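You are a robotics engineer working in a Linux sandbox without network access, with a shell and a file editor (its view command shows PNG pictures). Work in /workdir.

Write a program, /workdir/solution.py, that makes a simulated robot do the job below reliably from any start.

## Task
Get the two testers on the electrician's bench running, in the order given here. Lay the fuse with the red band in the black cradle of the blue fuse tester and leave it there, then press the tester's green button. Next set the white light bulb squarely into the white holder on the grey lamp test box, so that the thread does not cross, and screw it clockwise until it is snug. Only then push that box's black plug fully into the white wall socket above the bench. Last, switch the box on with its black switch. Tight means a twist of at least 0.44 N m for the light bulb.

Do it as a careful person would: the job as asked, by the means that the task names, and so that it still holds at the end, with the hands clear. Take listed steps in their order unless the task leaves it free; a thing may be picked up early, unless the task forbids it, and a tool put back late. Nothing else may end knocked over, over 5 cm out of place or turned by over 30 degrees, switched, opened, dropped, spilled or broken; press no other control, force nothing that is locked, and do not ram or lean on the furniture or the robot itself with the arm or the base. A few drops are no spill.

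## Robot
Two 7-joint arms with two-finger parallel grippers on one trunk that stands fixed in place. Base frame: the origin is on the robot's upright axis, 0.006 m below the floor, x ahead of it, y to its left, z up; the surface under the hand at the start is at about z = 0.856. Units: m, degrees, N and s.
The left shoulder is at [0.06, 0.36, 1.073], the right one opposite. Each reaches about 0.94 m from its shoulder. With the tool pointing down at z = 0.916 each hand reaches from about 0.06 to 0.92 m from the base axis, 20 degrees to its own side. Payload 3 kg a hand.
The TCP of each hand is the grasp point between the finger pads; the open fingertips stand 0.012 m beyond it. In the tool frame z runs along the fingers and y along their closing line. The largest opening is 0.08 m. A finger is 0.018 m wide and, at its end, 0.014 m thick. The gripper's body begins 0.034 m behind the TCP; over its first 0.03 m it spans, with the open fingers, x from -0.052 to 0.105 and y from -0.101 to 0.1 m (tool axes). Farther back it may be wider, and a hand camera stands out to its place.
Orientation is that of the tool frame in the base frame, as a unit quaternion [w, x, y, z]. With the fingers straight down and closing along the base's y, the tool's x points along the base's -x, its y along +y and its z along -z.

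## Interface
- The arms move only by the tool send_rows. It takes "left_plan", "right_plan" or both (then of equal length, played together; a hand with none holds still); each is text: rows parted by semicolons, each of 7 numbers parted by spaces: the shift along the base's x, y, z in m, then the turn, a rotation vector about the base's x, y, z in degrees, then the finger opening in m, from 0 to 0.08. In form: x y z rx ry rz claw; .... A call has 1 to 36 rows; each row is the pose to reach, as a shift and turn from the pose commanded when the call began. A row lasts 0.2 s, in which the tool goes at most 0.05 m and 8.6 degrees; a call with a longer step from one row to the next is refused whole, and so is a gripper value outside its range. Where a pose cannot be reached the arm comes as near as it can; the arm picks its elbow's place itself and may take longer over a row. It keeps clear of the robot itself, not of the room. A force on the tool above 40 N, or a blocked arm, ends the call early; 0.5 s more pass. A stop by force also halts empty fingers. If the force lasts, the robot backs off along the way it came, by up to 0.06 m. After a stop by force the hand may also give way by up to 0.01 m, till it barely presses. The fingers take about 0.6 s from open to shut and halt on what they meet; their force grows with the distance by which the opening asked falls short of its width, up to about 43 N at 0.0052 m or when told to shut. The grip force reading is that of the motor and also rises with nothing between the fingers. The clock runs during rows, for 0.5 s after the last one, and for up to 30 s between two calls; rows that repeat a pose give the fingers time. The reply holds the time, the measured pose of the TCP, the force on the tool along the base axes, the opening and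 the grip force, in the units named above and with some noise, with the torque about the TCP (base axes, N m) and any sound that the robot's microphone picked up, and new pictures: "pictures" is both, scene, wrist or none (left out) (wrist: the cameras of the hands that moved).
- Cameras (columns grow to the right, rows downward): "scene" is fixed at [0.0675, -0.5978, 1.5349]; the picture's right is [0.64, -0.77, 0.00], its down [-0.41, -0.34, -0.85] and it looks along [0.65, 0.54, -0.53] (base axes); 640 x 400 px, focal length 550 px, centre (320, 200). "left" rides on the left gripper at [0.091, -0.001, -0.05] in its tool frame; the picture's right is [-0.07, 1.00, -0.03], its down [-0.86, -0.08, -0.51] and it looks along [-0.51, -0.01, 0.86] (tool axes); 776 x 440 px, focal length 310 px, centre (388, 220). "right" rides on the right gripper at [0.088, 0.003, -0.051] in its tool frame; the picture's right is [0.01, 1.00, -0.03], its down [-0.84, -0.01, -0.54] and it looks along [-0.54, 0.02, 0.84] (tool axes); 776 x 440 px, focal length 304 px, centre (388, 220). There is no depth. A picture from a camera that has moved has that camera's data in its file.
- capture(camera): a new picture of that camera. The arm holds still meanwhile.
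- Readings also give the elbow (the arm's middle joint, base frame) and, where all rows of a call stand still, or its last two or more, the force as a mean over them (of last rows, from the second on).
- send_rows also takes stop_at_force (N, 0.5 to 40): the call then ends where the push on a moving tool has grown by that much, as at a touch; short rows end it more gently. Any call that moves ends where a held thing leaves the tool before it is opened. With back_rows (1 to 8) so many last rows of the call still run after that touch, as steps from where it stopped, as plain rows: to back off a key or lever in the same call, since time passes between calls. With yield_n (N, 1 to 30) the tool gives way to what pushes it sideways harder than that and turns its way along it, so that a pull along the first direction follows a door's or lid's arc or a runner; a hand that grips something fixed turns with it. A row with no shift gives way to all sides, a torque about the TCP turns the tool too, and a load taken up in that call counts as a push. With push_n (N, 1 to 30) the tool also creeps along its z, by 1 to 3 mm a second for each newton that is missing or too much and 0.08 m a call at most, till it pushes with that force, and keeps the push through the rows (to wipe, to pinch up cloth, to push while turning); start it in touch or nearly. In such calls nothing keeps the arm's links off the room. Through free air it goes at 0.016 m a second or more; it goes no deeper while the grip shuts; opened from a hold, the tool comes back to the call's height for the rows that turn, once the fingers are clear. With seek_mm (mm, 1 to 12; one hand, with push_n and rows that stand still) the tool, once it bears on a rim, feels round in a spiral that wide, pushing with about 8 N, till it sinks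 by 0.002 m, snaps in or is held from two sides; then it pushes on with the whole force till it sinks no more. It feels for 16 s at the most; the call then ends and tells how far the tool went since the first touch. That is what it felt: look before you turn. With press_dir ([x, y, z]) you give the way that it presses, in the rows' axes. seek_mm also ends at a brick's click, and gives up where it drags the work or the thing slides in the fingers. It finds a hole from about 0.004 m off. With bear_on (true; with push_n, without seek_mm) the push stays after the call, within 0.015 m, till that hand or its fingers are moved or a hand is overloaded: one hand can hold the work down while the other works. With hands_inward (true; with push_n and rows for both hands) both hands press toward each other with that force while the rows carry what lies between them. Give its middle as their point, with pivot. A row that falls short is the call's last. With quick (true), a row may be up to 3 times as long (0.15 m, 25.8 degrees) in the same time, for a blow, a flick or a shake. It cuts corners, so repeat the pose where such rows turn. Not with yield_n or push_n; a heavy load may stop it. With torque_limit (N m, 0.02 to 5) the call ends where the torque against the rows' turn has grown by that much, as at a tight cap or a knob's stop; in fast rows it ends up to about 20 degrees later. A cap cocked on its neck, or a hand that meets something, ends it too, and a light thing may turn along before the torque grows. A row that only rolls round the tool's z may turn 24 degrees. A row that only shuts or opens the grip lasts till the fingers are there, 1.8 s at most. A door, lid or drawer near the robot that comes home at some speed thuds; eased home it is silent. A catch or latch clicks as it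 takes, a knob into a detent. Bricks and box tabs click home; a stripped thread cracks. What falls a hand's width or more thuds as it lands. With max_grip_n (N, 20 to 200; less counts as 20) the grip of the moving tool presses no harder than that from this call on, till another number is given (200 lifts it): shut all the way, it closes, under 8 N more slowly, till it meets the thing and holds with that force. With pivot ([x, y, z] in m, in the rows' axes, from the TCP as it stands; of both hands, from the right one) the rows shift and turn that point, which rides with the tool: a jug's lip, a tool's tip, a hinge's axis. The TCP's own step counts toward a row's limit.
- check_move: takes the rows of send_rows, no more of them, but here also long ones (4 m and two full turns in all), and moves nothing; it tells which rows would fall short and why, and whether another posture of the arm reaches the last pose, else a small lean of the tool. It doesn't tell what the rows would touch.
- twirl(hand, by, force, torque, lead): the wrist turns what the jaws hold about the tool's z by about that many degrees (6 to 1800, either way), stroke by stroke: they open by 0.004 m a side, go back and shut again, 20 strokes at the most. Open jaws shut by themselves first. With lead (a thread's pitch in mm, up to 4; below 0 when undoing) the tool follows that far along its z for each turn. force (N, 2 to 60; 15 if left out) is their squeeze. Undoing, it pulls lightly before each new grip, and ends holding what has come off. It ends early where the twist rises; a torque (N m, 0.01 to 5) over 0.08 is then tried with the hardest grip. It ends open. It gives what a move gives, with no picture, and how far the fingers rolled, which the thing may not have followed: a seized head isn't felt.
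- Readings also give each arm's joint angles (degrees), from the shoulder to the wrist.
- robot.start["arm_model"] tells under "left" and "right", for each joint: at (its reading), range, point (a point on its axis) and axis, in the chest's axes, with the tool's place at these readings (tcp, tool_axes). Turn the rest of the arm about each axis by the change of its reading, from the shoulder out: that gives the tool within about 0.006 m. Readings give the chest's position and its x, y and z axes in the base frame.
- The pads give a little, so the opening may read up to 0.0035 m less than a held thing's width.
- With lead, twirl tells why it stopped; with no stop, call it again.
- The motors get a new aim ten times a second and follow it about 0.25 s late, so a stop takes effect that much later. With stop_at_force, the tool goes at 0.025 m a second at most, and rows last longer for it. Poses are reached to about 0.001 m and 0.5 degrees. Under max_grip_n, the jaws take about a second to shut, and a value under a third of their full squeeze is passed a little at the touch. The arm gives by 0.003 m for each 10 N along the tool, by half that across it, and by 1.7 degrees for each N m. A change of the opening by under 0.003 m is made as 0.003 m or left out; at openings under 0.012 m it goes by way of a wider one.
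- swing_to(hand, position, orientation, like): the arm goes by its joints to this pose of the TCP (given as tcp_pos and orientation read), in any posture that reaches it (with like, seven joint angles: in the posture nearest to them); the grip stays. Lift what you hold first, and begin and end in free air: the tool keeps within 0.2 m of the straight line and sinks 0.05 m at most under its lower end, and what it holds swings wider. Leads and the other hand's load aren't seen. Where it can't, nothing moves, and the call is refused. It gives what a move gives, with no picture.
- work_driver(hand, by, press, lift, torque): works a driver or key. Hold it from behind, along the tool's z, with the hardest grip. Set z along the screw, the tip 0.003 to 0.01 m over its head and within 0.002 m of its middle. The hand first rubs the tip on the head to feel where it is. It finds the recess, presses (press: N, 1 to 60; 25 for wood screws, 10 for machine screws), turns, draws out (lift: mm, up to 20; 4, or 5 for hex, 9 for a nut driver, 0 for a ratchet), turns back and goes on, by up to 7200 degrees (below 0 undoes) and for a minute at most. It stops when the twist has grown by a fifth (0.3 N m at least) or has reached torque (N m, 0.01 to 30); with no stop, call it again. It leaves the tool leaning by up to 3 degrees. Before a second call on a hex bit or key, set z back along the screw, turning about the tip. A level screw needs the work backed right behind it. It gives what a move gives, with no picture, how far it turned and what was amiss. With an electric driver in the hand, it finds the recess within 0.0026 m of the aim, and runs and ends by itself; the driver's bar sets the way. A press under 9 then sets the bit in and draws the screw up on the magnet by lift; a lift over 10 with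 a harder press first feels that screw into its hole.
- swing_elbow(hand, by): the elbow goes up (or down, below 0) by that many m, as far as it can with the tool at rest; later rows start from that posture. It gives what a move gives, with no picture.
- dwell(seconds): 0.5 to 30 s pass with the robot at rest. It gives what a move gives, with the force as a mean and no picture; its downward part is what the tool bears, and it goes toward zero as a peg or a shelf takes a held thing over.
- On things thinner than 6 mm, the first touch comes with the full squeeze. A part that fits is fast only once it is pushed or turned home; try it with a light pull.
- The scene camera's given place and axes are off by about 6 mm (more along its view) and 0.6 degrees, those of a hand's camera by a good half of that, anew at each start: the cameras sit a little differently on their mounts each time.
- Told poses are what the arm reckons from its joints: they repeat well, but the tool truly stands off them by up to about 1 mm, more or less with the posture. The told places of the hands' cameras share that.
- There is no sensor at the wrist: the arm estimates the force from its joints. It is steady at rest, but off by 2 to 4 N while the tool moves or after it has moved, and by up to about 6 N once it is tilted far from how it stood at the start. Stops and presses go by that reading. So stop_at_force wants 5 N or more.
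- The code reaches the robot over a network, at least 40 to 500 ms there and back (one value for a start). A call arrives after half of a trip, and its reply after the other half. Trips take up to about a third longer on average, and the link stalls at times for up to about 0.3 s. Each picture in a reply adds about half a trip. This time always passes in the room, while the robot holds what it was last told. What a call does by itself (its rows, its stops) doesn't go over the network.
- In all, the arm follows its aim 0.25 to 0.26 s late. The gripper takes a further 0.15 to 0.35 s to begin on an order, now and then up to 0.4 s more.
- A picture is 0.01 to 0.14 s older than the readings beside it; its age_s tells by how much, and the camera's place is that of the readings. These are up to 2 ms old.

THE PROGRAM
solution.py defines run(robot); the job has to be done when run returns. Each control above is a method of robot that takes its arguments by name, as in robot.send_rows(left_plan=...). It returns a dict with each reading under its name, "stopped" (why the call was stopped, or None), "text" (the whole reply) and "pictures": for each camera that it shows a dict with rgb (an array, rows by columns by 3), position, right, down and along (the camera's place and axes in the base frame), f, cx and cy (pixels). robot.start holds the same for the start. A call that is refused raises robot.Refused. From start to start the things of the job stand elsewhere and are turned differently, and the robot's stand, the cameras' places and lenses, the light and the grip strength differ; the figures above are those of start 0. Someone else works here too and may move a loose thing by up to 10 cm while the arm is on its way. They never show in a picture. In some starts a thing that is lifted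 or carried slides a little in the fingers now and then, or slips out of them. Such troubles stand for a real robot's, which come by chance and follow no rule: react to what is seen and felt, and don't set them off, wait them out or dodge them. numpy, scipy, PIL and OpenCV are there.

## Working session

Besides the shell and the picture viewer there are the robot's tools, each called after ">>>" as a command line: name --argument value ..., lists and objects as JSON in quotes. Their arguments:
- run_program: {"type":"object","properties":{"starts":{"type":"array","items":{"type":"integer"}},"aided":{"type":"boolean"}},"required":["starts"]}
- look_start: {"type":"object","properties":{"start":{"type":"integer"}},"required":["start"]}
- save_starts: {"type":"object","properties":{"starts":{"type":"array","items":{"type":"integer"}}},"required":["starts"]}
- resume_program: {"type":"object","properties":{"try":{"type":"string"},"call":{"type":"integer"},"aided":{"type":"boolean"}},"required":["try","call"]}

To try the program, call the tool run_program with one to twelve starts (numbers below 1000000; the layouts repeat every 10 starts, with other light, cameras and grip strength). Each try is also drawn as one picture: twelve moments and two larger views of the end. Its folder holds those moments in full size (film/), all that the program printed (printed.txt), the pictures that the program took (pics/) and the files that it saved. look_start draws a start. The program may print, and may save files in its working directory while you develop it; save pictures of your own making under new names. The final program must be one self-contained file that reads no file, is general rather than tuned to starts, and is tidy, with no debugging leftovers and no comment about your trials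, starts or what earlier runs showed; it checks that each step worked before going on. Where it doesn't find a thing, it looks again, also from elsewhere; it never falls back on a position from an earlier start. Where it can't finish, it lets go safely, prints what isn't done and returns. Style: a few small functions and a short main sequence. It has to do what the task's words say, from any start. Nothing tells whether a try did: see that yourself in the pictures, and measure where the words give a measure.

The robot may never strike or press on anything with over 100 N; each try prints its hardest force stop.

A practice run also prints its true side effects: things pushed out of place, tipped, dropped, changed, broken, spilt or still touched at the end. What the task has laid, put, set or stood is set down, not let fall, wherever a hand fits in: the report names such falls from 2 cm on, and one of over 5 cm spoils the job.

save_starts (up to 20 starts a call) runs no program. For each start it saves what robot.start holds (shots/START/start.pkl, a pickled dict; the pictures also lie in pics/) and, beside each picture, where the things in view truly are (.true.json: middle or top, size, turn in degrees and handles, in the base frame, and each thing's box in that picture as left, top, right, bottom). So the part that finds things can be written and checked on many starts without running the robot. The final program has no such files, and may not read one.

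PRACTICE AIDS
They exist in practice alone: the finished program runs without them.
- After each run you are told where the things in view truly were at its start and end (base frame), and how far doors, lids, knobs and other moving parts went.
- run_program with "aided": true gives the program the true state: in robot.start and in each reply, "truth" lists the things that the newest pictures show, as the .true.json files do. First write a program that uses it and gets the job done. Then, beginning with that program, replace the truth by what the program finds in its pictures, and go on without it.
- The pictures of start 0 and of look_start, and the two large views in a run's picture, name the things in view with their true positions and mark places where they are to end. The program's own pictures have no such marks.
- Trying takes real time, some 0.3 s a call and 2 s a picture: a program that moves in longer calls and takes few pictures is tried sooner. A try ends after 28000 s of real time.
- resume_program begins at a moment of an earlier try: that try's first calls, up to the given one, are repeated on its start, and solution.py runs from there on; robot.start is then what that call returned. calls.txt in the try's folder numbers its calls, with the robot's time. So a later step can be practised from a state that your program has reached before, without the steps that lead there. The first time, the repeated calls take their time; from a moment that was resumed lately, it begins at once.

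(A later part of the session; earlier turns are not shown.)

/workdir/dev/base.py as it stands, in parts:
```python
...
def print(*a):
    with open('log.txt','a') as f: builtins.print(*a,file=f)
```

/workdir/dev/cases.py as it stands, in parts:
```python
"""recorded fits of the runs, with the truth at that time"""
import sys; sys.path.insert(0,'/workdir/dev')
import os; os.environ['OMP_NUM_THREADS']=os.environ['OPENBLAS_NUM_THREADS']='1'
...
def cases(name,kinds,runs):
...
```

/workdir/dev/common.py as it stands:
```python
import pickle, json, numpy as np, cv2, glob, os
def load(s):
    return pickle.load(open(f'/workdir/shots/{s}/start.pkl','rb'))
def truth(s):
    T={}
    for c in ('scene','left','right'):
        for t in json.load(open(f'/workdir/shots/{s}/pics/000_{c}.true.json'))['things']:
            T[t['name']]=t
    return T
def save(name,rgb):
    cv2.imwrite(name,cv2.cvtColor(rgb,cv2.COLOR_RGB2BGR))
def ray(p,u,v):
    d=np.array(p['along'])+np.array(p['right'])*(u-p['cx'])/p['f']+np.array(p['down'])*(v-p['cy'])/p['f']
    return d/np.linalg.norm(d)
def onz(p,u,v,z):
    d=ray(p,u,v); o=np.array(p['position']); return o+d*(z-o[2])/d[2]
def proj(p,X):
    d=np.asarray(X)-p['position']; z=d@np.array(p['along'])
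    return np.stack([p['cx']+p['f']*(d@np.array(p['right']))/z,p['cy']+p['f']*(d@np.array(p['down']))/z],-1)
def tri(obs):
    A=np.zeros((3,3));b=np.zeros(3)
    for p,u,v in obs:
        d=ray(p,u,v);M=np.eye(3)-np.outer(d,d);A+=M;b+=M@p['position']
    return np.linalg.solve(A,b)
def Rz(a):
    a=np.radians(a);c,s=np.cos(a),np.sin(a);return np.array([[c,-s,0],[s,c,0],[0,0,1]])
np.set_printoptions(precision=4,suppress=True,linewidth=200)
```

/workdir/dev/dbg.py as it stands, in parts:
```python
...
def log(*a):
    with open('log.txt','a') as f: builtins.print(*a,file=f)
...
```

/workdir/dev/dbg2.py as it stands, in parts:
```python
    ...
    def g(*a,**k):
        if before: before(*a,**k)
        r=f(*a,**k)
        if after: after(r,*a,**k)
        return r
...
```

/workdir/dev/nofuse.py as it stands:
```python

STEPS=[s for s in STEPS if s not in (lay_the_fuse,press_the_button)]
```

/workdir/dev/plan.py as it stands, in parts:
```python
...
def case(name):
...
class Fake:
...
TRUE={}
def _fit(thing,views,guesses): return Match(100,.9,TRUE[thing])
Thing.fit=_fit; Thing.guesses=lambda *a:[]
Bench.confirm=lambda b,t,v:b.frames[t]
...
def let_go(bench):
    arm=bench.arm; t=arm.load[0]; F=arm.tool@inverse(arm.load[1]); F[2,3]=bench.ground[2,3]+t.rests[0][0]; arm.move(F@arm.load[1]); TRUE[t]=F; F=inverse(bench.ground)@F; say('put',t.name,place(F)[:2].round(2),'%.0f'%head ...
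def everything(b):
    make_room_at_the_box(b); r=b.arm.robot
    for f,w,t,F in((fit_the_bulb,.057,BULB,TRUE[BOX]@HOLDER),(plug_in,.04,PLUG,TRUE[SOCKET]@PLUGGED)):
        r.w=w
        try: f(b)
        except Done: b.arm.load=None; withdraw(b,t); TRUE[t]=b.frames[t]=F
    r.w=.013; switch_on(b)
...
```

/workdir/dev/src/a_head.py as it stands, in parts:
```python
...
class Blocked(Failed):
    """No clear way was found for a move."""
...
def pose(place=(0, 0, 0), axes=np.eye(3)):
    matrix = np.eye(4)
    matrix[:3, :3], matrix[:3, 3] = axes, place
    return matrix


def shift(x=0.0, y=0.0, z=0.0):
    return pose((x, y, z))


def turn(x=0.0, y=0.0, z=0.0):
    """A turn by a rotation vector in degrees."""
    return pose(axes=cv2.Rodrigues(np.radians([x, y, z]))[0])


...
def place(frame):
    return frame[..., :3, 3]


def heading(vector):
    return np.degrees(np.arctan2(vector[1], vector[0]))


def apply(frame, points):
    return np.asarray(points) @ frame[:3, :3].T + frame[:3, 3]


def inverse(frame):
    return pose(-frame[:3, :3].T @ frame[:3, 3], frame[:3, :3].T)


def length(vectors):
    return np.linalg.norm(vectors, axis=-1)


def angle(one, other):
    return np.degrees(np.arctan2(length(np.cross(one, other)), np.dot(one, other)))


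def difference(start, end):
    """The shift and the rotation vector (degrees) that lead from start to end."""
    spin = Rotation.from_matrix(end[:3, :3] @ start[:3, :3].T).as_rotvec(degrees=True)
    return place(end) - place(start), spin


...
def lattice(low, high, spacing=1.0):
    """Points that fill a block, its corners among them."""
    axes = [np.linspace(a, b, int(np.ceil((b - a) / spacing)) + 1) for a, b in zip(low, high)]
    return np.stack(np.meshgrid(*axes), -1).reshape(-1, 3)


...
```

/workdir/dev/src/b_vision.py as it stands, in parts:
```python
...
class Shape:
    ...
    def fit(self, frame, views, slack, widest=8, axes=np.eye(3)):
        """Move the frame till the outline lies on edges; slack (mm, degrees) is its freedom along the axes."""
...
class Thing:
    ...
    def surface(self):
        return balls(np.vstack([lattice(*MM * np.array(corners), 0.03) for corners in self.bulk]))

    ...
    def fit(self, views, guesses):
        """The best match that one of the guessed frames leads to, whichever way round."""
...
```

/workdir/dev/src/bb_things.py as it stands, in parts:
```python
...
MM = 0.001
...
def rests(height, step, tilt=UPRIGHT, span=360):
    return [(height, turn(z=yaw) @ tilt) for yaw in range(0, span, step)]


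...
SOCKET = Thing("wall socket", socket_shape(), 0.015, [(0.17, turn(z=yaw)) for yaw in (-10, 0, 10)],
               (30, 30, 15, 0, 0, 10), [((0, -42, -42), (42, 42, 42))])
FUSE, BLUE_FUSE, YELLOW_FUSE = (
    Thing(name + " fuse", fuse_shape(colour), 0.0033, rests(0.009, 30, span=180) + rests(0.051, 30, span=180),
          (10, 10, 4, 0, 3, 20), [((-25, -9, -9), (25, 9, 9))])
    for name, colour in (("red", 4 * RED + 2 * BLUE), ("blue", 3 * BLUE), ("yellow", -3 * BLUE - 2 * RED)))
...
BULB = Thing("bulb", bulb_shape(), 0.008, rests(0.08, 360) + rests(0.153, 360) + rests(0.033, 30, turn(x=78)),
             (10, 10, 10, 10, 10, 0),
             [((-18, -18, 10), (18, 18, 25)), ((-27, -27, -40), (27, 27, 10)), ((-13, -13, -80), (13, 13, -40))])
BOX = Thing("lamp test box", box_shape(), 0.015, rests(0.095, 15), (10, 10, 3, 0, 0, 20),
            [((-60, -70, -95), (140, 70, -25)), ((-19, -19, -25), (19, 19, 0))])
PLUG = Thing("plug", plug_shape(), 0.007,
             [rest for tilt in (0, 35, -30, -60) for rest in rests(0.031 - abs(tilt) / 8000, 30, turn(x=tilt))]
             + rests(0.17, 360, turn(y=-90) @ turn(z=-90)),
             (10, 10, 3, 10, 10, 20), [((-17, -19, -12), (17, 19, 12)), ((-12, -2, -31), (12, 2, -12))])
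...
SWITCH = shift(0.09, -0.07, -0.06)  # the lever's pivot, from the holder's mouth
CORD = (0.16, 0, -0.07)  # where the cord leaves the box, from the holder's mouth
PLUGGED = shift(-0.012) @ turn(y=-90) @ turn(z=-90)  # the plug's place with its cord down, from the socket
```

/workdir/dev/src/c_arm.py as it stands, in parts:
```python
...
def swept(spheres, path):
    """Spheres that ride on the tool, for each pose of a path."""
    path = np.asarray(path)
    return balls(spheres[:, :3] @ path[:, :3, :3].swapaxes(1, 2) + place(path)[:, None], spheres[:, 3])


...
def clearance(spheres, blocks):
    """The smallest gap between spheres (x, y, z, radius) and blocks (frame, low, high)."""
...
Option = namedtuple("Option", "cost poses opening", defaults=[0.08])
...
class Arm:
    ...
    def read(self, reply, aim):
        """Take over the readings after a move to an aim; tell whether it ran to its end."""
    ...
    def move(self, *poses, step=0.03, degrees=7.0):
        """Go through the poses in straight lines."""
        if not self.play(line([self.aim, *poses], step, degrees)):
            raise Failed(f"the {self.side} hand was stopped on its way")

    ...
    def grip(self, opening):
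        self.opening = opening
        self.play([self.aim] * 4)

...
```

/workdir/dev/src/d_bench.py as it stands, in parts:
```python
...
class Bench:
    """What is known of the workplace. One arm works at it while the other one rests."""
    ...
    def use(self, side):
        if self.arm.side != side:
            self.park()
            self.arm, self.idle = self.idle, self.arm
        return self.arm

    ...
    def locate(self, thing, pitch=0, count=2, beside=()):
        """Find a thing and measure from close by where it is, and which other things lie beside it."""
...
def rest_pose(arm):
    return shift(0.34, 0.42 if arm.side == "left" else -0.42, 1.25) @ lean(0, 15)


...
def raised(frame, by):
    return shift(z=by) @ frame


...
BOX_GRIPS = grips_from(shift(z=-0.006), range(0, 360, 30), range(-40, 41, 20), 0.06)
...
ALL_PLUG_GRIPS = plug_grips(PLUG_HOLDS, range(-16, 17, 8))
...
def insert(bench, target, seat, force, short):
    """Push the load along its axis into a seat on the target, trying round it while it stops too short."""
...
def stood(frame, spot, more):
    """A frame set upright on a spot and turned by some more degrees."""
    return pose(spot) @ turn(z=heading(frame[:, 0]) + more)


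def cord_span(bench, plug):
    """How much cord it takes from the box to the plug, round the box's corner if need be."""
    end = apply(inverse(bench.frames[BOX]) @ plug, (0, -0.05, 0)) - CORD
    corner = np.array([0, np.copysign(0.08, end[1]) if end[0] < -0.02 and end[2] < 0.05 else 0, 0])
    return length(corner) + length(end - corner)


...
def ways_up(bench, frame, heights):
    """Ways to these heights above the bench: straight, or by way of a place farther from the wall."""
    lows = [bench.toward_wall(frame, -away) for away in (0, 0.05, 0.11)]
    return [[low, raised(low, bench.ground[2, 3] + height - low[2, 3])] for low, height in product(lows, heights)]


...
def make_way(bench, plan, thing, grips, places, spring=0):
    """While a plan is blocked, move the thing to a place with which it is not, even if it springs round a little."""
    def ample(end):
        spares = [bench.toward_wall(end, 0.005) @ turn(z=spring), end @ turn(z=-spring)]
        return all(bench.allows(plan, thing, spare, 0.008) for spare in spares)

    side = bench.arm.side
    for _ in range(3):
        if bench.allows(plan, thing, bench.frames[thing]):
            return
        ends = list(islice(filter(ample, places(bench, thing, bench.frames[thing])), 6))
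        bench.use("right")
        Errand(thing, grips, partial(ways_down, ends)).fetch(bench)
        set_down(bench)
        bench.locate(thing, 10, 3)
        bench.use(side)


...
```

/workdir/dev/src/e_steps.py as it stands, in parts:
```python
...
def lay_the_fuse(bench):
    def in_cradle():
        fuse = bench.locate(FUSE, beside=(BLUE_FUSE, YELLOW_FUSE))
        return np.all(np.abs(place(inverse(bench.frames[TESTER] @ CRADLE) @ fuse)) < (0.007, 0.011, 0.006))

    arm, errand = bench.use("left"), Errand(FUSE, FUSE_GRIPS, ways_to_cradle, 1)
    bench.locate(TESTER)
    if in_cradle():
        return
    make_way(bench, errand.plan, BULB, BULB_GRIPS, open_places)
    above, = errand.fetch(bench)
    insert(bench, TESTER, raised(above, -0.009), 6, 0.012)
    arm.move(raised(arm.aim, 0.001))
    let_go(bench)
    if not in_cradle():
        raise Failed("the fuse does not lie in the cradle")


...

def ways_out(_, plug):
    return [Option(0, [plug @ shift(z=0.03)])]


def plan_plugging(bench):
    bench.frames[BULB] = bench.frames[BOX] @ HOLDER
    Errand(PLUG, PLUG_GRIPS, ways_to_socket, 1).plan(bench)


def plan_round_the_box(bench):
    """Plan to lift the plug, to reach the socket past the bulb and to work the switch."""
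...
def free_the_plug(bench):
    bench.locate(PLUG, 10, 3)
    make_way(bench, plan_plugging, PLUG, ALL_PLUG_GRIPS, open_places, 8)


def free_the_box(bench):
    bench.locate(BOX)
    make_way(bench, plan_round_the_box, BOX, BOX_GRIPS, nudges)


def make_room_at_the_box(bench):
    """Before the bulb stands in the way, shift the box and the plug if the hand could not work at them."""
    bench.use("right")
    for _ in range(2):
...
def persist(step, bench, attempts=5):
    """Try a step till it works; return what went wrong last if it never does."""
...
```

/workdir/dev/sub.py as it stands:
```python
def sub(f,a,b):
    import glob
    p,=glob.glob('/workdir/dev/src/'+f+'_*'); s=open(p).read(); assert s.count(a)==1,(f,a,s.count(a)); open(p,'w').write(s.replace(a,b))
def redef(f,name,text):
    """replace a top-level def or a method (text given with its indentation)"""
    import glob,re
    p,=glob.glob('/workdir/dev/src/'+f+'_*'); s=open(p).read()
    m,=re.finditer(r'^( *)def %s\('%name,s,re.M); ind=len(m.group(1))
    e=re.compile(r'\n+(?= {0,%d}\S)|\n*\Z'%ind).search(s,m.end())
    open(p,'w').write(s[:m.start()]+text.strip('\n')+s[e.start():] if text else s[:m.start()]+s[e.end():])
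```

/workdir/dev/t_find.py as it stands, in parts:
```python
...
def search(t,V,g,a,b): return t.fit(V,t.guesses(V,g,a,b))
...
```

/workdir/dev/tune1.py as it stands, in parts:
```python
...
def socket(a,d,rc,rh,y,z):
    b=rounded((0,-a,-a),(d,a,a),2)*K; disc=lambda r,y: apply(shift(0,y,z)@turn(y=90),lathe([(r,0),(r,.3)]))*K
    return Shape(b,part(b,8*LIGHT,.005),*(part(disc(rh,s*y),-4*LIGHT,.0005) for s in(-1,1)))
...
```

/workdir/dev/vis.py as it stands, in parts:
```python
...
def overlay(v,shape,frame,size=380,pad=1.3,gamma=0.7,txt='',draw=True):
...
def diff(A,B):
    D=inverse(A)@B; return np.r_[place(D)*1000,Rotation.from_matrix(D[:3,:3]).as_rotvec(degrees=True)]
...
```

View /tmp/m.png

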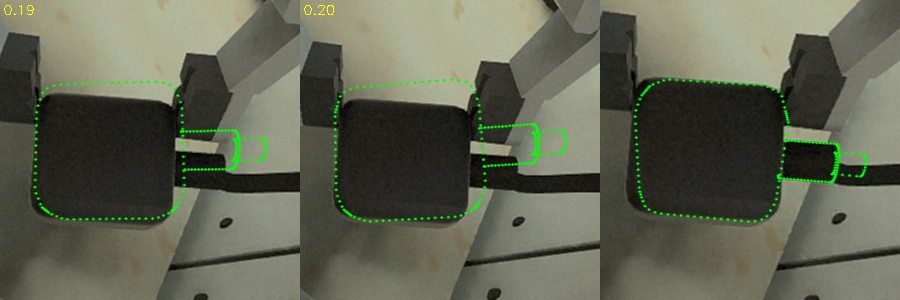

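```bash
cd /workdir && cat > /tmp/t5.py <<'EOF'
import sys,time,re; sys.path.insert(0,'/workdir/dev')
from cases import *
def moved(th,view,tool,grip,slack):
    def likelihood(match):
        slide, pivot = difference(tool, match.frame @ grip)
        return match.evidence - 500 * length(slide) - length(pivot) / 4
    changes = product(lattice((-0.007, 0, -0.007), (0.007, 0, 0.007), 0.007), range(-28, 29, 14))
    return max((th.shape.fit(tool @ pose(s) @ turn(y=p) @ inverse(grip),[view],slack,20,grip[:3,:3]) for s,p in changes), key=likelihood)
for th,off in ((PLUG,-.0095),(BULB,-.0265),(FUSE,0)):
  for c in cases(th.name,['held'],sys.argv[1:]):
    v=c.views[0]; r,i=c.id.split('#'); s=re.search(r'^#%s \[.*\n#    slide \[(.*)\] \[(.*)\]'%i,open('/workdir/runs/%s/log.txt'%r.replace('_','_start')).read(),re.M)
    mv,sp=(np.array(g.split(),float) for g in s.groups()); H=inverse(v.tool)@c.frame; grip=inverse(pose(place(H)-mv/1000,(turn(*-sp)@H)[:3,:3]))
    st=th.shape.fit(v.tool@inverse(grip),[v],(1,.5,1,0,.5,0),8,grip[:3,:3]); M=[st]+[moved(th,v,v.tool,grip,s) for s in((4,.5,4,0,5,0),(4,1.5,4,3,5,3))]
    if max(m.support for m in M)>st.support+.15: print(th.name,c.id,'true',c.t['yaw'],c.t.get('tilt'),*('| %.2f e%.1f y%.0f t%.0f'%(m.support,1000*length(apply(m.frame,(0,0,off))-c.t['centre']),heading(m.frame[:,0]),angle(m.frame[:3,2],(0,0,1))) for m in M),flush=True)
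EOF
(timeout 550 python3 /tmp/t5.py 026 022 021 > /tmp/o1 & timeout 550 python3 /tmp/t5.py 023 > /tmp/o2; wait; cat /tmp/o1 /tmp/o2)
```

```text
plug 021_1#20 true -57.0 11 | 0.38 e1.8 y-61 t1 | 0.41 e3.3 y-61 t0 | 0.75 e6.2 y-57 t2
plug 021_3#23 true 93.0 31 | 0.17 e2.4 y93 t4 | 0.72 e0.8 y93 t34 | 0.72 e0.9 y93 t33
plug 021_3#24 true 93.0 31 | 0.54 e3.5 y93 t25 | 0.73 e0.9 y93 t34 | 0.74 e0.9 y93 t34
plug 021_3#30 true 93.0 18 | 0.48 e2.3 y90 t19 | 0.63 e1.3 y90 t18 | 0.75 e0.7 y92 t17
plug 022_1#49 true -29.0 16 | 0.56 e2.1 y-29 t16 | 0.56 e2.1 y-30 t19 | 0.72 e2.1 y-28 t16
plug 022_1#50 true -91.0 90 | 0.55 e1.3 y-91 t90 | 0.57 e1.2 y-89 t88 | 0.75 e1.0 y-89 t90
plug 022_6#29 true -92.0 7 | 0.34 e1.2 y-92 t1 | 0.34 e1.3 y-92 t3 | 0.51 e0.4 y-93 t7
plug 022_6#32 true -93.0 6 | 0.31 e0.9 y-93 t2 | 0.35 e1.9 y-92 t3 | 0.52 e0.8 y-93 t6
plug 022_6#35 true -92.0 8 | 0.32 e1.4 y-92 t2 | 0.33 e1.4 y-92 t2 | 0.53 e0.5 y-92 t7
plug 022_6#45 true -95.0 7 | 0.32 e1.6 y-94 t1 | 0.35 e1.5 y-94 t3 | 0.53 e2.1 y-94 t7
plug 022_7#22 true -16.0 15 | 0.24 e2.9 y-14 t10 | 0.43 e14.8 y-17 t38 | 0.55 e14.2 y-12 t13
plug 022_7#34 true -67.0 26 | 0.24 e11.4 y-62 t12 | 0.45 e5.0 y-62 t15 | 0.52 e4.0 y-63 t14
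plug 022_7#38 true -51.0 43 | 0.26 e1.2 y-55 t46 | 0.32 e1.6 y-55 t44 | 0.63 e6.5 y-52 t58
plug 026_2#20 true -93.0 86 | 0.07 e14.3 y-97 t90 | 0.61 e1.5 y-94 t88 | 0.82 e1.4 y-93 t86
plug 026_2#22 true -95.0 89 | 0.57 e1.0 y-96 t90 | 0.59 e1.2 y-97 t90 | 0.83 e0.7 y-96 t88
plug 026_2#24 true -96.0 89 | 0.57 e1.0 y-97 t90 | 0.58 e1.1 y-97 t90 | 0.81 e0.6 y-96 t89
plug 026_2#26 true -97.0 90 | 0.56 e0.8 y-97 t90 | 0.59 e0.8 y-97 t90 | 0.81 e0.6 y-97 t89
plug 026_2#28 true -98.0 91 | 0.51 e1.2 y-97 t90 | 0.58 e1.3 y-98 t91 | 0.82 e1.2 y-98 t91
plug 026_2#30 true -100.0 92 | 0.50 e1.3 y-97 t90 | 0.59 e1.2 y-98 t91 | 0.80 e0.7 y-100 t92
plug 026_2#32 true -101.0 92 | 0.49 e1.5 y-97 t90 | 0.59 e1.4 y-102 t94 | 0.81 e1.1 y-101 t93
plug 026_2#34 true -134.0 2 | 0.40 e1.2 y-141 t2 | 0.48 e3.0 y-141 t4 | 0.61 e1.4 y-137 t4
plug 026_8#11 true 124.0 38 | 0.18 e4.5 y127 t43 | 0.47 e10.7 y155 t64 | 0.59 e4.4 y128 t45
plug 026_8#15 true 122.0 35 | 0.21 e3.3 y125 t41 | 0.45 e10.9 y154 t63 | 0.55 e1.6 y122 t37
bulb 026_2#11 true -1.0 2 | 0.10 e11.0 y0 t1 | 0.46 e0.5 y0 t1 | 0.46 e0.6 y1 t1
red fuse 022_6#14 true 69.0 0 | 0.34 e1.7 y69 t0 | 0.51 e8.9 y69 t18 | 0.40 e2.0 y67 t1
plug 023_8#22 true 112.0 5 | 0.35 e2.5 y113 t1 | 0.48 e2.6 y114 t5 | 0.71 e1.0 y112 t5
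bulb 023_2#45 true -8.0 0 | 0.24 e1.7 y-0 t0 | 0.40 e7.4 y-0 t24 | 0.41 e7.4 y-1 t24
bulb 023_8#53 true -70.0 74 | 0.54 e0.7 y-82 t74 | 0.54 e0.8 y-82 t74 | 0.74 e0.9 y-81 t73
red fuse 023_2#13 true -167.0 1 | 0.46 e0.7 y13 t2 | 0.61 e0.7 y13 t2 | 0.65 e1.3 y13 t2
red fuse 023_4#13 true -133.0 1 | 0.37 e1.1 y47 t2 | 0.58 e6.4 y48 t31 | 0.53 e2.2 y46 t3
red fuse 023_8#14 true -90.0 0 | 0.43 e0.9 y90 t0 | 0.59 e7.5 y90 t32 | 0.60 e7.7 y91 t32
```

```bash
cd /workdir && cat > /tmp/e.py <<'EOF'
import sys; sys.path.insert(0,'/workdir/dev')
from sub import *
redef('b','fit_in_hand','''
    def fit_in_hand(self, view, tool, grip):
        """The match between the fingers: as it was gripped, unless it clearly has slid or pivoted since."""
        def likelihood(match):
            slide, pivot = difference(tool, match.frame @ grip)
            return match.support + match.evidence / 200 - 10 * length(slide) - length(pivot) / 130

        fit = partial(self.shape.fit, views=[view], axes=grip[:3, :3])
        changes = product(lattice((-0.007, 0, -0.007), (0.007, 0, 0.007), 0.007), range(-28, 29, 14))
        stayed = fit(tool @ inverse(grip), slack=(1, 0.5, 1, 0.3, 0.5, 0.3))
        moved = max((fit(tool @ pose(slide) @ turn(y=pivot) @ inverse(grip), slack=(4, 1.5, 4, 3, 5, 3), widest=20)
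                     for slide, pivot in changes), key=likelihood)
        return moved if likelihood(moved) > likelihood(stayed) + 0.12 else stayed
''')
EOF
python3 /tmp/e.py; cat > dev/t_held.py <<'EOF'
import sys,time,re; sys.path.insert(0,'/workdir/dev')
from cases import *
for th,off in ((PLUG,-.0095),(BULB,-.0265),(FUSE,0)):
  n=0
  for c in cases(th.name,['held'],sys.argv[1:]):
    v=c.views[0]; r,i=c.id.split('#'); s=re.search(r'^#%s \[.*\n#    slide \[(.*)\] \[(.*)\]'%i,open('/workdir/runs/%s/log.txt'%r.replace('_','_start')).read(),re.M)
    mv,sp=(np.array(g.split(),float) for g in s.groups()); H=inverse(v.tool)@c.frame; grip=inverse(pose(place(H)-mv/1000,(turn(*-sp)@H)[:3,:3])); n+=1
    m=th.fit_in_hand(v,v.tool,grip); e=1000*length(apply(m.frame,(0,0,off))-c.t['centre']); t=angle(m.frame[:3,2],(0,0,1))
    if e>3 or abs(t-c.t.get('tilt',0))>4: print(th.name,c.id,'true',c.t['yaw'],c.t.get('tilt'),'| %.2f e%.1f y%.0f t%.0f'%(m.support,e,heading(m.frame[:,0]),t),flush=True)
  print(th.name,n)
EOF
(timeout 550 python3 dev/t_held.py 026 022 > /tmp/o1 & timeout 550 python3 dev/t_held.py 023 021 > /tmp/o2; wait; cat /tmp/o1 /tmp/o2)
```

```text
plug 022_0#37 true -83.0 94 | 0.52 e1.5 y-83 t90
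plug 022_0#45 true -83.0 94 | 0.55 e2.0 y-83 t90
plug 022_1#23 true -60.0 13 | 0.57 e2.6 y-60 t2
plug 022_7#22 true -16.0 15 | 0.55 e14.2 y-12 t13
plug 022_7#34 true -67.0 26 | 0.52 e4.0 y-63 t14
plug 022_7#35 true -67.0 26 | 0.46 e4.8 y-62 t14
plug 022_7#38 true -51.0 43 | 0.63 e6.5 y-52 t58
plug 026_8#11 true 124.0 38 | 0.59 e4.4 y128 t45
plug 026_8#12 true 124.0 38 | 0.45 e10.6 y155 t64
plug 026_8#15 true 122.0 35 | 0.56 e3.3 y123 t40
plug 026_8#16 true 122.0 35 | 0.49 e10.8 y154 t63
plug 47
bulb 18
red fuse 022_6#15 true 85.0 18 | 0.56 e8.0 y85 t0
red fuse 8
plug 021_1#20 true -57.0 11 | 0.75 e6.2 y-57 t2
plug 021_3#27 true 107.0 4 | 0.16 e14.3 y79 t29
plug 22
bulb 021_1#11 true 0.0 0 | 0.67 e13.4 y1 t4
bulb 021_3#14 true -3.0 3 | 0.38 e3.1 y-0 t0
bulb 23
red fuse 023_0#13 true 1.0 0 | 0.46 e7.9 y-179 t19
red fuse 023_4#14 true 96.0 31 | 0.62 e6.5 y-84 t0
red fuse 14
```

```bash
cd /workdir && cat > /tmp/t5.py <<'EOF'
import sys,time; sys.path.insert(0,'/workdir/dev')
from cases import *
C={c.id:c for c in cases('red fuse',['held','confirm'],['023_start[048]','022_start6'])}; ims=[]
for r,b in(('023_0',13),('023_4',13),('023_8',14),('022_6',14)):
    c=C[f'{r}#{b}']; v=c.views[0]; F=shift(z=.012)@C[f'{r}#{b-1}'].frame; grip=inverse(F)@v.tool
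    m=FUSE.shape.fit(F,[v],(1,.5,1,.3,.5,.3),axes=grip[:3,:3]); m2=FUSE.shape.fit(F,[v],(2,1.5,2,2,2,2),14,axes=grip[:3,:3]); print(m.support,m2.support,diff(F,m2.frame).round(1))
    ims.append(overlay(v,FUSE.shape,m.frame,330,txt='%.2f'%m.support))
cv2.imwrite('/tmp/m.png',np.hstack(ims)[...,::-1])
EOF
python3 /tmp/t5.py
```

```text
0.27623659878719825 0.2332179692105153 [ 0.3  0.6  0.7  0.1  1.  -1.3]
0.38187070003571605 0.4920121347100103 [-0.6  0.3 -0.5  0.  -2.2  0.1]
0.05328771458960508 0.056019482546153104 [ 0.   0.6  1.   0.  -0.4  0.2]
0.34744355337218696 0.3862925631801623 [-0.2 -0.5  0.4 -0.2  0.3 -1.1]
```

View /tmp/m.png

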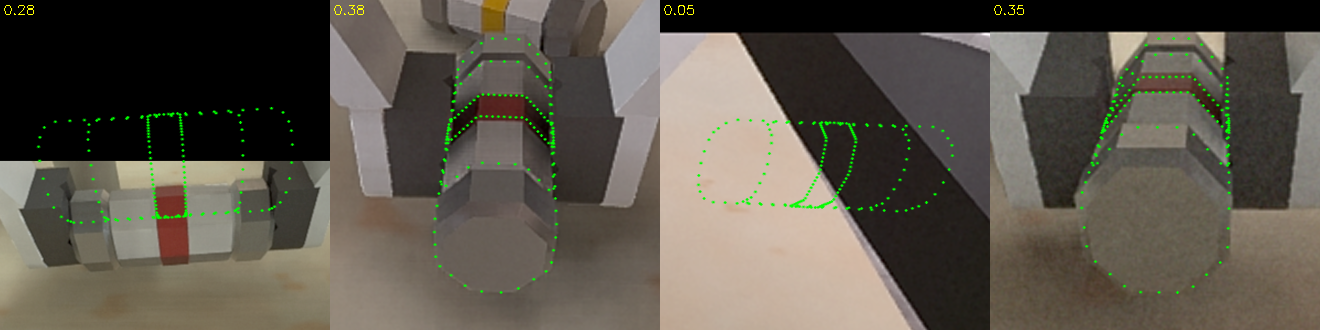

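```bash
cd /workdir && cat > /tmp/e.py <<'EOF'
import sys; sys.path.insert(0,'/workdir/dev')
from sub import *
redef('d','cord_span','''
def cord_span(box, plug):
    """How much cord it takes from the box to the plug, round the box's corner if need be."""
    end = apply(inverse(box) @ plug, (0, -0.05, 0)) - CORD
    corner = np.array([0, np.copysign(0.08, end[1]) if end[0] < -0.02 and end[2] < 0.05 else 0, 0])
    return length(corner) + length(end - corner)


def cord_allows(bench, box, plug):
    """Whether the cord is surely long enough for the box and the plug to stand like this."""
    spans = [cord_span(bench.frames[BOX], end) for end in (bench.frames[PLUG], bench.frames[SOCKET] @ PLUGGED)]
    return cord_span(box, plug) < max(0.21, *spans)
''')
redef('d','open_places','''
def open_places(bench, thing, reach=1):
    """Frames within reach of its present one in which a thing could stand freely, the handiest first."""
    frame, blocks, spheres, ends = bench.frames[thing], bench.blocks(thing, "bench"), thing.surface(), []
    spots = apply(raised(bench.ground, thing.rests[0][0]), lattice((-0.27, -0.2, 0), (-0.06, 0.8, 0), 0.03))
    for spot, more in product(spots[length(spots - place(frame)) < reach], range(-90, 91, 30)):
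        gap = clearance(swept(spheres, [stood(frame, spot, more)]), blocks)
        if gap > 0.015:
            ends.append((60 * length(spot - place(frame)) ** 2 + abs(more) / 60 + 0.4 / (gap + 0.02), spot, more))
    return [stood(frame, spot, more) for _, spot, more in sorted(ends, key=lambda entry: entry[0])]
''')
sub('d','places(bench, thing, bench.frames[thing])','places(bench, thing)')
redef('e','nudges','''
def nudges(bench, box):
    """Frames a little beside the one in which the box stood at first, the nearest first."""
    middle = bench.first_frames.setdefault(box, bench.frames[box]) @ shift(0.04)
    moves = sorted((move for move in lattice((-1, -1, -1), (1, 1, 1), 0.34) if length(move) < 1.1), key=length)
    frames = [middle @ shift(0.036 * x, 0.036 * y) @ turn(z=21 * z) @ shift(-0.04) for x, y, z in moves]
    blocks = bench.blocks(box, "bench")
    return [frame for frame in frames if clearance(swept(box.surface(), [frame]), blocks) > 0.01]


def box_places(bench, box):
    return [end for end in open_places(bench, box, 0.2) if cord_allows(bench, end, bench.frames[SOCKET] @ PLUGGED)]


def plug_places(bench, plug):
    return [end for end in open_places(bench, plug, 0.14) if cord_allows(bench, bench.frames[BOX], end)]
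''')
sub('e','''    bench.locate(PLUG, 10, 3)
    make_way(bench, plan_plugging, PLUG, ALL_PLUG_GRIPS, open_places, 8)''','''    bench.locate(PLUG, 10, 3)
    make_way(bench, plan_plugging, PLUG, ALL_PLUG_GRIPS, plug_places, 8)''')
sub('e','PLUG, ALL_PLUG_GRIPS, open_places, 8)','PLUG, ALL_PLUG_GRIPS, plug_places, 8)')
redef('e','make_room_at_the_box','''
def tow_the_plug(bench):
    """Move the box so that its stiff cord draws the plug into the open."""
    def plan(imagined):
        imagined.frames[PLUG] = imagined.frames[BOX] @ towed
        plan_plugging(imagined)
        plan_round_the_box(imagined)

    towed = inverse(bench.locate(BOX)) @ bench.locate(PLUG, 10, 3)
    towed[1, 3] *= 1.3
    make_way(bench, plan, BOX, BOX_GRIPS, box_places)


def make_room_at_the_box(bench):
    """Before the bulb stands in the way, shift the box and the plug if the hand could not work at them."""
    bench.use("right")
    for step in (free_the_box, free_the_plug, free_the_box, tow_the_plug, free_the_plug):
        persist(step, bench, 2)
        if {BOX, PLUG} <= set(bench.frames) and all(map(bench.allows, (plan_round_the_box, plan_plugging))):
            return
''')
redef('d','allows','''
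    def allows(self, plan, frames=(), margin=0.003):
        """Whether a plan could be made with this margin, if things had these other frames."""
        imagined = copy(self)
        imagined.frames, imagined.margin = self.frames | dict(frames), margin
        try:
            plan(imagined)
        except Blocked:
            return False
        return True
''')
sub('d','bench.allows(plan, thing, spare, 0.008)','bench.allows(plan, {thing: spare}, 0.008)')
sub('d','bench.allows(plan, thing, bench.frames[thing])','bench.allows(plan)')
redef('e','ways_to_socket','''
def off_the_lever(bench, plug):
    """A plug beside the switch is first drawn away along the bench, or its cord might raise the lever."""
    lever = bench.frames[BOX] @ SWITCH
    if length(place(plug) - apply(lever, (0, -0.05, 0))) > 0.1:
        return plug
    return pose((*apply(lever, (0, -0.2, 0))[:2], plug[2, 3]), plug[:3, :3])


def ways_to_socket(bench, plug):
    home, plug = bench.frames[SOCKET] @ PLUGGED, off_the_lever(bench, plug)
    level, ways = home @ shift(z=0.09) @ turn(x=-35), []
    swivel = (heading(level[:, 0]) - heading(plug[:, 0])) % 360
    for (low, high), by, tilt in product(ways_up(bench, plug, (0.1, 0.17)), (swivel, swivel - 360), (0, 30)):
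        halfway = stood(plug, place(high + level) / 2, by / 2) @ turn(x=tilt)
        ways.append(Option(abs(by) / 180 + 5 * length(place(high - plug)),
                           [plug, low, high, halfway, level, home @ shift(z=0.035), home @ shift(z=0.005)]))
    return ways
''')
EOF
python3 /tmp/e.py; python3 - <<'EOF'
p='/workdir/dev/plan.py'; s=open(p).read()
s=s.replace("arm.move(F@arm.load[1]); TRUE[t]=F;","arm.move(F@arm.load[1])\n    if t is BOX and length(place(F-TRUE[t]))>.06: R=inverse(TRUE[t])@TRUE[PLUG]; R[1,3]*=1.2; TRUE[PLUG]=F@R\n    TRUE[t]=F;")
open(p,'w').write(s)
EOF
python3 --version; dev/mk; dev/pp all 8 18 3 6
```

```text
Python 3.13.15
ok  8 all [c0.1 8/0/-0.0>-6/0/-0.0 gap50 o60 n7 1s] put lamp test box [-0.17  0.04] -4 [c0.1 -36/0/+0.0>-36/0/-0.0 gap52 o60 n7 1s] put lamp test box [-0.24  0.01] -4 [c1.2 23/30/-0.5>-67/30/-0.5 gap11 o54 n7 3s] put plug [-0.17  0.21] 25 [c0.9 120/0/-0.0>50/0/-0.0 gap17 o80 n8 1s] [c4.2 -17/30/+0.5>-26/71/-0.6 gap12 o68 n10 1s] [c0.1 84/45/+0.7>84/9/+0.2 gap17 o30 n6 0s] calls 275 253s
BAD 18 all box(-0.17,0.04,10) plug(-0.03,0.18,115) bulb(-0.26,0.40,2) [c0.1 98/0/-0.0>84/0/-0.0 gap40 o60 n7 1s] put lamp test box [-0.17  0.05] -4 [c2.5 0/30/-0.5>-35/30/-0.5 gap16 o80 n8 8s] FAILED: the right hand finds no clear way calls 245 272s
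ok  3 all [c0.6 -4/20/-0.3>-11/20/-0.3 gap11 o60 n7 0s] put lamp test box [-0.17  0.22] -8 [c3.4 33/50/+0.8>33/50/+0.8 gap8 o54 n7 1s] put plug [-0.09  0.01] 116 [c2.7 90/60/-0.9>40/60/-0.9 gap10 o80 n8 2s] [c2.1 23/20/-0.3>-3/70/+0.9 gap23 o54 n10 2s] [c1.6 60/47/+0.7>23/17/+0.1 gap14 o30 n6 0s] calls 180 65s
ok  6 all [c0.6 30/20/-0.3>9/20/-0.3 gap24 o60 n7 0s] put lamp test box [-0.17  0.13] -19 [c3.2 50/30/-0.5>20/30/-0.5 gap15 o68 n7 2s] put plug [-0.11 -0.08] -118 [c2.2 0/40/-0.6>-50/40/-0.6 gap16 o80 n8 3s] [c3.3 100/20/+0.3>14/77/-0.6 gap29 o68 n10 2s] [c0.2 69/50/+0.8>69/14/+0.2 gap10 o30 n6 0s] calls 165 92s
```

```bash
cd /workdir && cat > /tmp/t4.py <<'EOF'
import sys; sys.argv,args=sys.argv[:1],sys.argv[1:]
sys.path.insert(0,'/workdir/dev')
from replay import *
G,F=case(args[0]); robot=Fake(); b=Bench(robot); b.ground=G
b.frames={globals()[k]:G@v for k,v in F.items()}; b.frames[SOCKET]=G@shift(z=.17); TRUE.update(b.frames)
for a in(b.arm,b.idle): a.move(rest_pose(a))
R=inverse(F['BOX'])@F['PLUG']; R[1,3]*=1.3
def gap(plan,fr):
    g=0
    for m in (3,8,15,22):
        if not b.allows(plan,fr,m*MM): break
        g=m
    return g
for yaw in map(int,args[1:]):
  out=[]
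  for x,y in product((-.22,-.17),(0,.06,.12,.18)):
    B=G@shift(x,y,.095)@turn(z=yaw)@shift(-.04); fr={BOX:B,PLUG:B@R}; P=inverse(G)@B@R
    out.append('(%.2f,%.2f: c%.2f p%.2f,%.2f s%d g%d)'%(x,y,cord_span(B,b.frames[SOCKET]@PLUGGED),*P[:2,3],gap(plan_round_the_box,fr),gap(plan_plugging,fr)))
  print(yaw,*out)
EOF
(timeout 550 python3 /tmp/t4.py 18 -60 -90 > /tmp/o1 & timeout 550 python3 /tmp/t4.py 18 -120 -150 > /tmp/o2; wait; cat /tmp/o1 /tmp/o2 | sed 's/0\././g')
```

```text
-60 (-.22,.00: c.20 p-.03,-.03 s0 g0) (-.22,.06: c.18 p-.03,.03 s3 g0) (-.22,.12: c.18 p-.03,.09 s3 g0) (-.22,.18: c.19 p-.03,.15 s3 g0) (-.17,.00: c.17 p.02,-.03 s0 g0) (-.17,.06: c.14 p.02,.03 s0 g0) (-.17,.12: c.14 p.02,.09 s0 g0) (-.17,.18: c.16 p.02,.15 s0 g0)
-90 (-.22,.00: c.26 p-.07,-.13 s0 g0) (-.22,.06: c.24 p-.07,-.07 s8 g0) (-.22,.12: c.23 p-.07,-.01 s3 g3) (-.22,.18: c.24 p-.07,.05 s8 g0) (-.17,.00: c.22 p-.02,-.13 s3 g0) (-.17,.06: c.19 p-.02,-.07 s8 g0) (-.17,.12: c.18 p-.02,-.01 s3 g0) (-.17,.18: c.19 p-.02,.05 s3 g0)
-120 (-.22,.00: c.30 p-.15,-.18 s3 g3) (-.22,.06: c.29 p-.15,-.12 s0 g8) (-.22,.12: c.28 p-.15,-.06 s0 g15) (-.22,.18: c.29 p-.15,-.00 s0 g22) (-.17,.00: c.26 p-.10,-.18 s8 g0) (-.17,.06: c.24 p-.10,-.12 s8 g0) (-.17,.12: c.24 p-.10,-.06 s8 g15) (-.17,.18: c.25 p-.10,-.00 s8 g8)
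-150 (-.22,.00: c.33 p-.25,-.19 s0 g8) (-.22,.06: c.33 p-.25,-.13 s0 g8) (-.22,.12: c.33 p-.25,-.07 s0 g8) (-.22,.18: c.35 p-.25,-.01 s3 g22) (-.17,.00: c.29 p-.20,-.19 s0 g0) (-.17,.06: c.28 p-.20,-.13 s15 g8) (-.17,.12: c.29 p-.20,-.07 s15 g8) (-.17,.18: c.30 p-.20,-.01 s8 g22)
```

```bash
cd /workdir && cat > /tmp/e.py <<'EOF'
import sys; sys.path.insert(0,'/workdir/dev')
from sub import *
sub('d','def open_places(bench, thing, reach=1):','def open_places(bench, thing, reach=1, degrees=0):')
sub('d','range(-90, 91, 30)):','range(-degrees, degrees + 1, 30)):')
sub('d','max(0.21, *spans)','max(0.25, *spans)')
sub('e','open_places(bench, box, 0.2)','open_places(bench, box, 0.2, 150)')
sub('e','open_places(bench, plug, 0.14)','open_places(bench, plug, 0.14, 90)')
sub('e','''        plan_plugging(imagined)
        plan_round_the_box(imagined)
''','''        if not imagined.allows(plan_round_the_box):
            raise Blocked("the box is hemmed in")
        imagined.margin *= 2
        plan_plugging(imagined)
''')
EOF
python3 /tmp/e.py; dev/mk dev/nofuse.py; dev/pp all 8 18
```

```text
BAD 8 all box(-0.17,0.04,10) plug(-0.03,0.18,115) bulb(-0.26,0.40,2) [c0.1 8/0/-0.0>-6/0/-0.0 gap50 o60 n7 1s] put lamp test box [-0.17  0.04] -4 [c1.9 30/40/-0.6>-40/40/-0.6 gap13 o80 n8 6s] FAILED: the right hand finds no clear way calls 164 435s
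BAD 18 all box(-0.17,0.04,10) plug(-0.03,0.18,115) bulb(-0.26,0.40,2) [c0.1 98/0/-0.0>84/0/-0.0 gap40 o60 n7 1s] put lamp test box [-0.17  0.05] -4 [c2.5 0/30/-0.5>-35/30/-0.5 gap16 o80 n8 8s] FAILED: the right hand finds no clear way calls 245 440s
```

```bash
cd /workdir && cat > /tmp/e.py <<'EOF'
import sys; sys.path.insert(0,'/workdir/dev')
from sub import *
redef('e','nudges','''
def box_places(bench, frames):
    """Those frames in which the box stands freely and within its cord's reach of the socket."""
    spheres, blocks, home = BOX.surface(), bench.blocks(BOX, "bench"), bench.frames[SOCKET] @ PLUGGED
    cord = max(CORD_LENGTH, cord_span(bench.frames[BOX], home) + 0.01)
    return [box for box in frames if clearance(swept(spheres, [box]), blocks) > 0.01 and cord_span(box, home) < cord]


def plug_places(bench):
    box = bench.frames[BOX]
    cord = max(CORD_LENGTH, *(cord_span(box, end) for end in (bench.frames[PLUG], bench.frames[SOCKET] @ PLUGGED)))
    return [plug for plug in open_places(bench, PLUG, 0.14, 90) if cord_span(box, plug) < cord]
''')
s=open('/workdir/dev/src/e_steps.py').read()
a=s.index('def box_places(bench, box)'); b=s.index('def ways_out'); open('/workdir/dev/src/e_steps.py','w').write(s[:a]+s[b:])
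redef('d','cord_allows','')
sub('bb','PLUGGED = ','CORD_LENGTH = 0.255  # as far as the cord surely reaches between its stiff ends\nPLUGGED = ')
sub('d','places(bench, thing)), 6','places(bench)), 6')
sub('e','BULB_GRIPS, open_places)','BULB_GRIPS, partial(open_places, thing=BULB))')
redef('e','free_the_box','''
def free_the_box(bench):
    """If need be, nudge the box from where it stood at first."""
    middle = bench.first_frames.setdefault(BOX, bench.locate(BOX)) @ shift(0.04)
    moves = sorted((move for move in lattice((-1, -1, -1), (1, 1, 1), 0.34) if length(move) < 1.1), key=length)
    frames = [middle @ shift(0.036 * x, 0.036 * y) @ turn(z=21 * z) @ shift(-0.04) for x, y, z in moves]
    make_way(bench, plan_round_the_box, BOX, BOX_GRIPS, partial(box_places, frames=frames))
''')
redef('e','tow_the_plug','''
def tow_the_plug(bench):
    """Turn the box round, so that its stiff cord draws the plug into the open before the socket."""
    def plan(imagined):
        imagined.frames[PLUG] = imagined.frames[BOX] @ towed
        plan_plugging(imagined)
        plan_round_the_box(imagined)

    plug = inverse(bench.locate(BOX)) @ bench.locate(PLUG, 10, 3)
    offset = place(plug) * (1, 1.3, 0)
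    towed = raised(stood(plug, offset, 0), -0.064)
    frames = [bench.ground @ shift(x, y, 0.095) @ turn(z=yaw) @ pose(-offset)
              for x, y, yaw in product((-0.13, -0.11, -0.09), (-0.04, 0, -0.08), range(0, 360, 15))]
    del bench.frames[PLUG]
    make_way(bench, plan, BOX, BOX_GRIPS, partial(box_places, frames=frames))
''')
EOF
python3 /tmp/e.py; dev/mk dev/nofuse.py; dev/pp all 8 18
```

```text
BAD 8 all box(-0.17,0.04,10) plug(-0.03,0.18,115) bulb(-0.26,0.40,2) [c0.1 8/0/-0.0>-6/0/-0.0 gap50 o60 n7 1s] put lamp test box [-0.17  0.04] -4 [c1.3 114/40/-0.6>-32/40/-0.6 gap24 o60 n7 0s] put lamp test box [-0.1   0.16] -150 [c2.1 60/50/-0.8>-10/50/-0.8 gap8 o80 n8 2s] FAILED: the plug is nowhere to be seen calls 313 113s
BAD 18 all box(-0.17,0.04,10) plug(-0.03,0.18,115) bulb(-0.26,0.40,2) [c0.1 98/0/-0.0>84/0/-0.0 gap40 o60 n7 1s] put lamp test box [-0.17  0.05] -4 [c1.6 114/40/-0.6>-32/40/-0.6 gap16 o60 n7 0s] put lamp test box [-0.09  0.15] -150 [c2.5 60/50/-0.8>10/50/-0.8 gap8 o80 n8 2s] FAILED: the plug is nowhere to be seen calls 360 115s
```

```bash
cd /workdir && sed -i 's/Thing.guesses=lambda \*a:\[\]/Thing.guesses=lambda t,*a:[TRUE[t]]/' dev/plan.py && cat > /tmp/e.py <<'EOF'
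import sys; sys.path.insert(0,'/workdir/dev')
from sub import *
redef('e','tow_the_plug','''
def tow_the_plug(bench):
    """Turn the box round, so that its stiff cord draws the plug into the open before the socket."""
    def plan(imagined):
        imagined.frames[PLUG] = imagined.frames[BOX] @ towed
        plan_plugging(imagined)
        plan_round_the_box(imagined)

    box = bench.locate(BOX)
    plug = inverse(box) @ bench.locate(PLUG, 10, 3)
    towed = stood(plug, place(plug) * (1, 1.3, 1), 0)
    spots = apply(bench.ground, [(x, y, 0.03) for x in (-0.11, -0.13, -0.09) for y in (-0.04, 0, -0.08)])
    frames = [stood(box, spot, more) @ pose(-place(towed))
              for more, spot in product(sorted(range(-165, 180, 15), key=abs), spots)]
    del bench.frames[PLUG]
    make_way(bench, plan, BOX, BOX_GRIPS, partial(box_places, frames=frames))
    bench.frames[PLUG] = bench.frames[BOX] @ towed
''')
EOF
python3 /tmp/e.py; dev/mk dev/nofuse.py; dev/pp all 8 18
```

```text
ok  8 all [c0.1 8/0/-0.0>-6/0/-0.0 gap50 o60 n7 1s] put lamp test box [-0.17  0.04] -4 [c1.1 84/40/-0.6>-51/40/-0.6 gap17 o60 n7 0s] put lamp test box [-0.12  0.16] -139 [c2.1 60/50/-0.8>-10/50/-0.8 gap8 o80 n8 2s] [c3.7 -62/20/+0.3>-18/77/-0.6 gap20 o68 n10 1s] [c0.0 -51/40/+0.6>-51/4/+0.1 gap14 o30 n6 0s] calls 241 109s
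ok  18 all [c0.1 98/0/-0.0>84/0/-0.0 gap40 o60 n7 1s] put lamp test box [-0.17  0.05] -4 [c1.1 114/40/-0.6>-21/40/-0.6 gap33 o60 n7 0s] put lamp test box [-0.11  0.19] -139 [c2.5 60/50/-0.8>10/50/-0.8 gap8 o80 n8 2s] [c3.6 -62/20/+0.3>-18/77/-0.6 gap12 o68 n10 3s] [c0.0 -51/40/+0.6>-51/4/+0.1 gap14 o30 n6 0s] calls 257 119s
```

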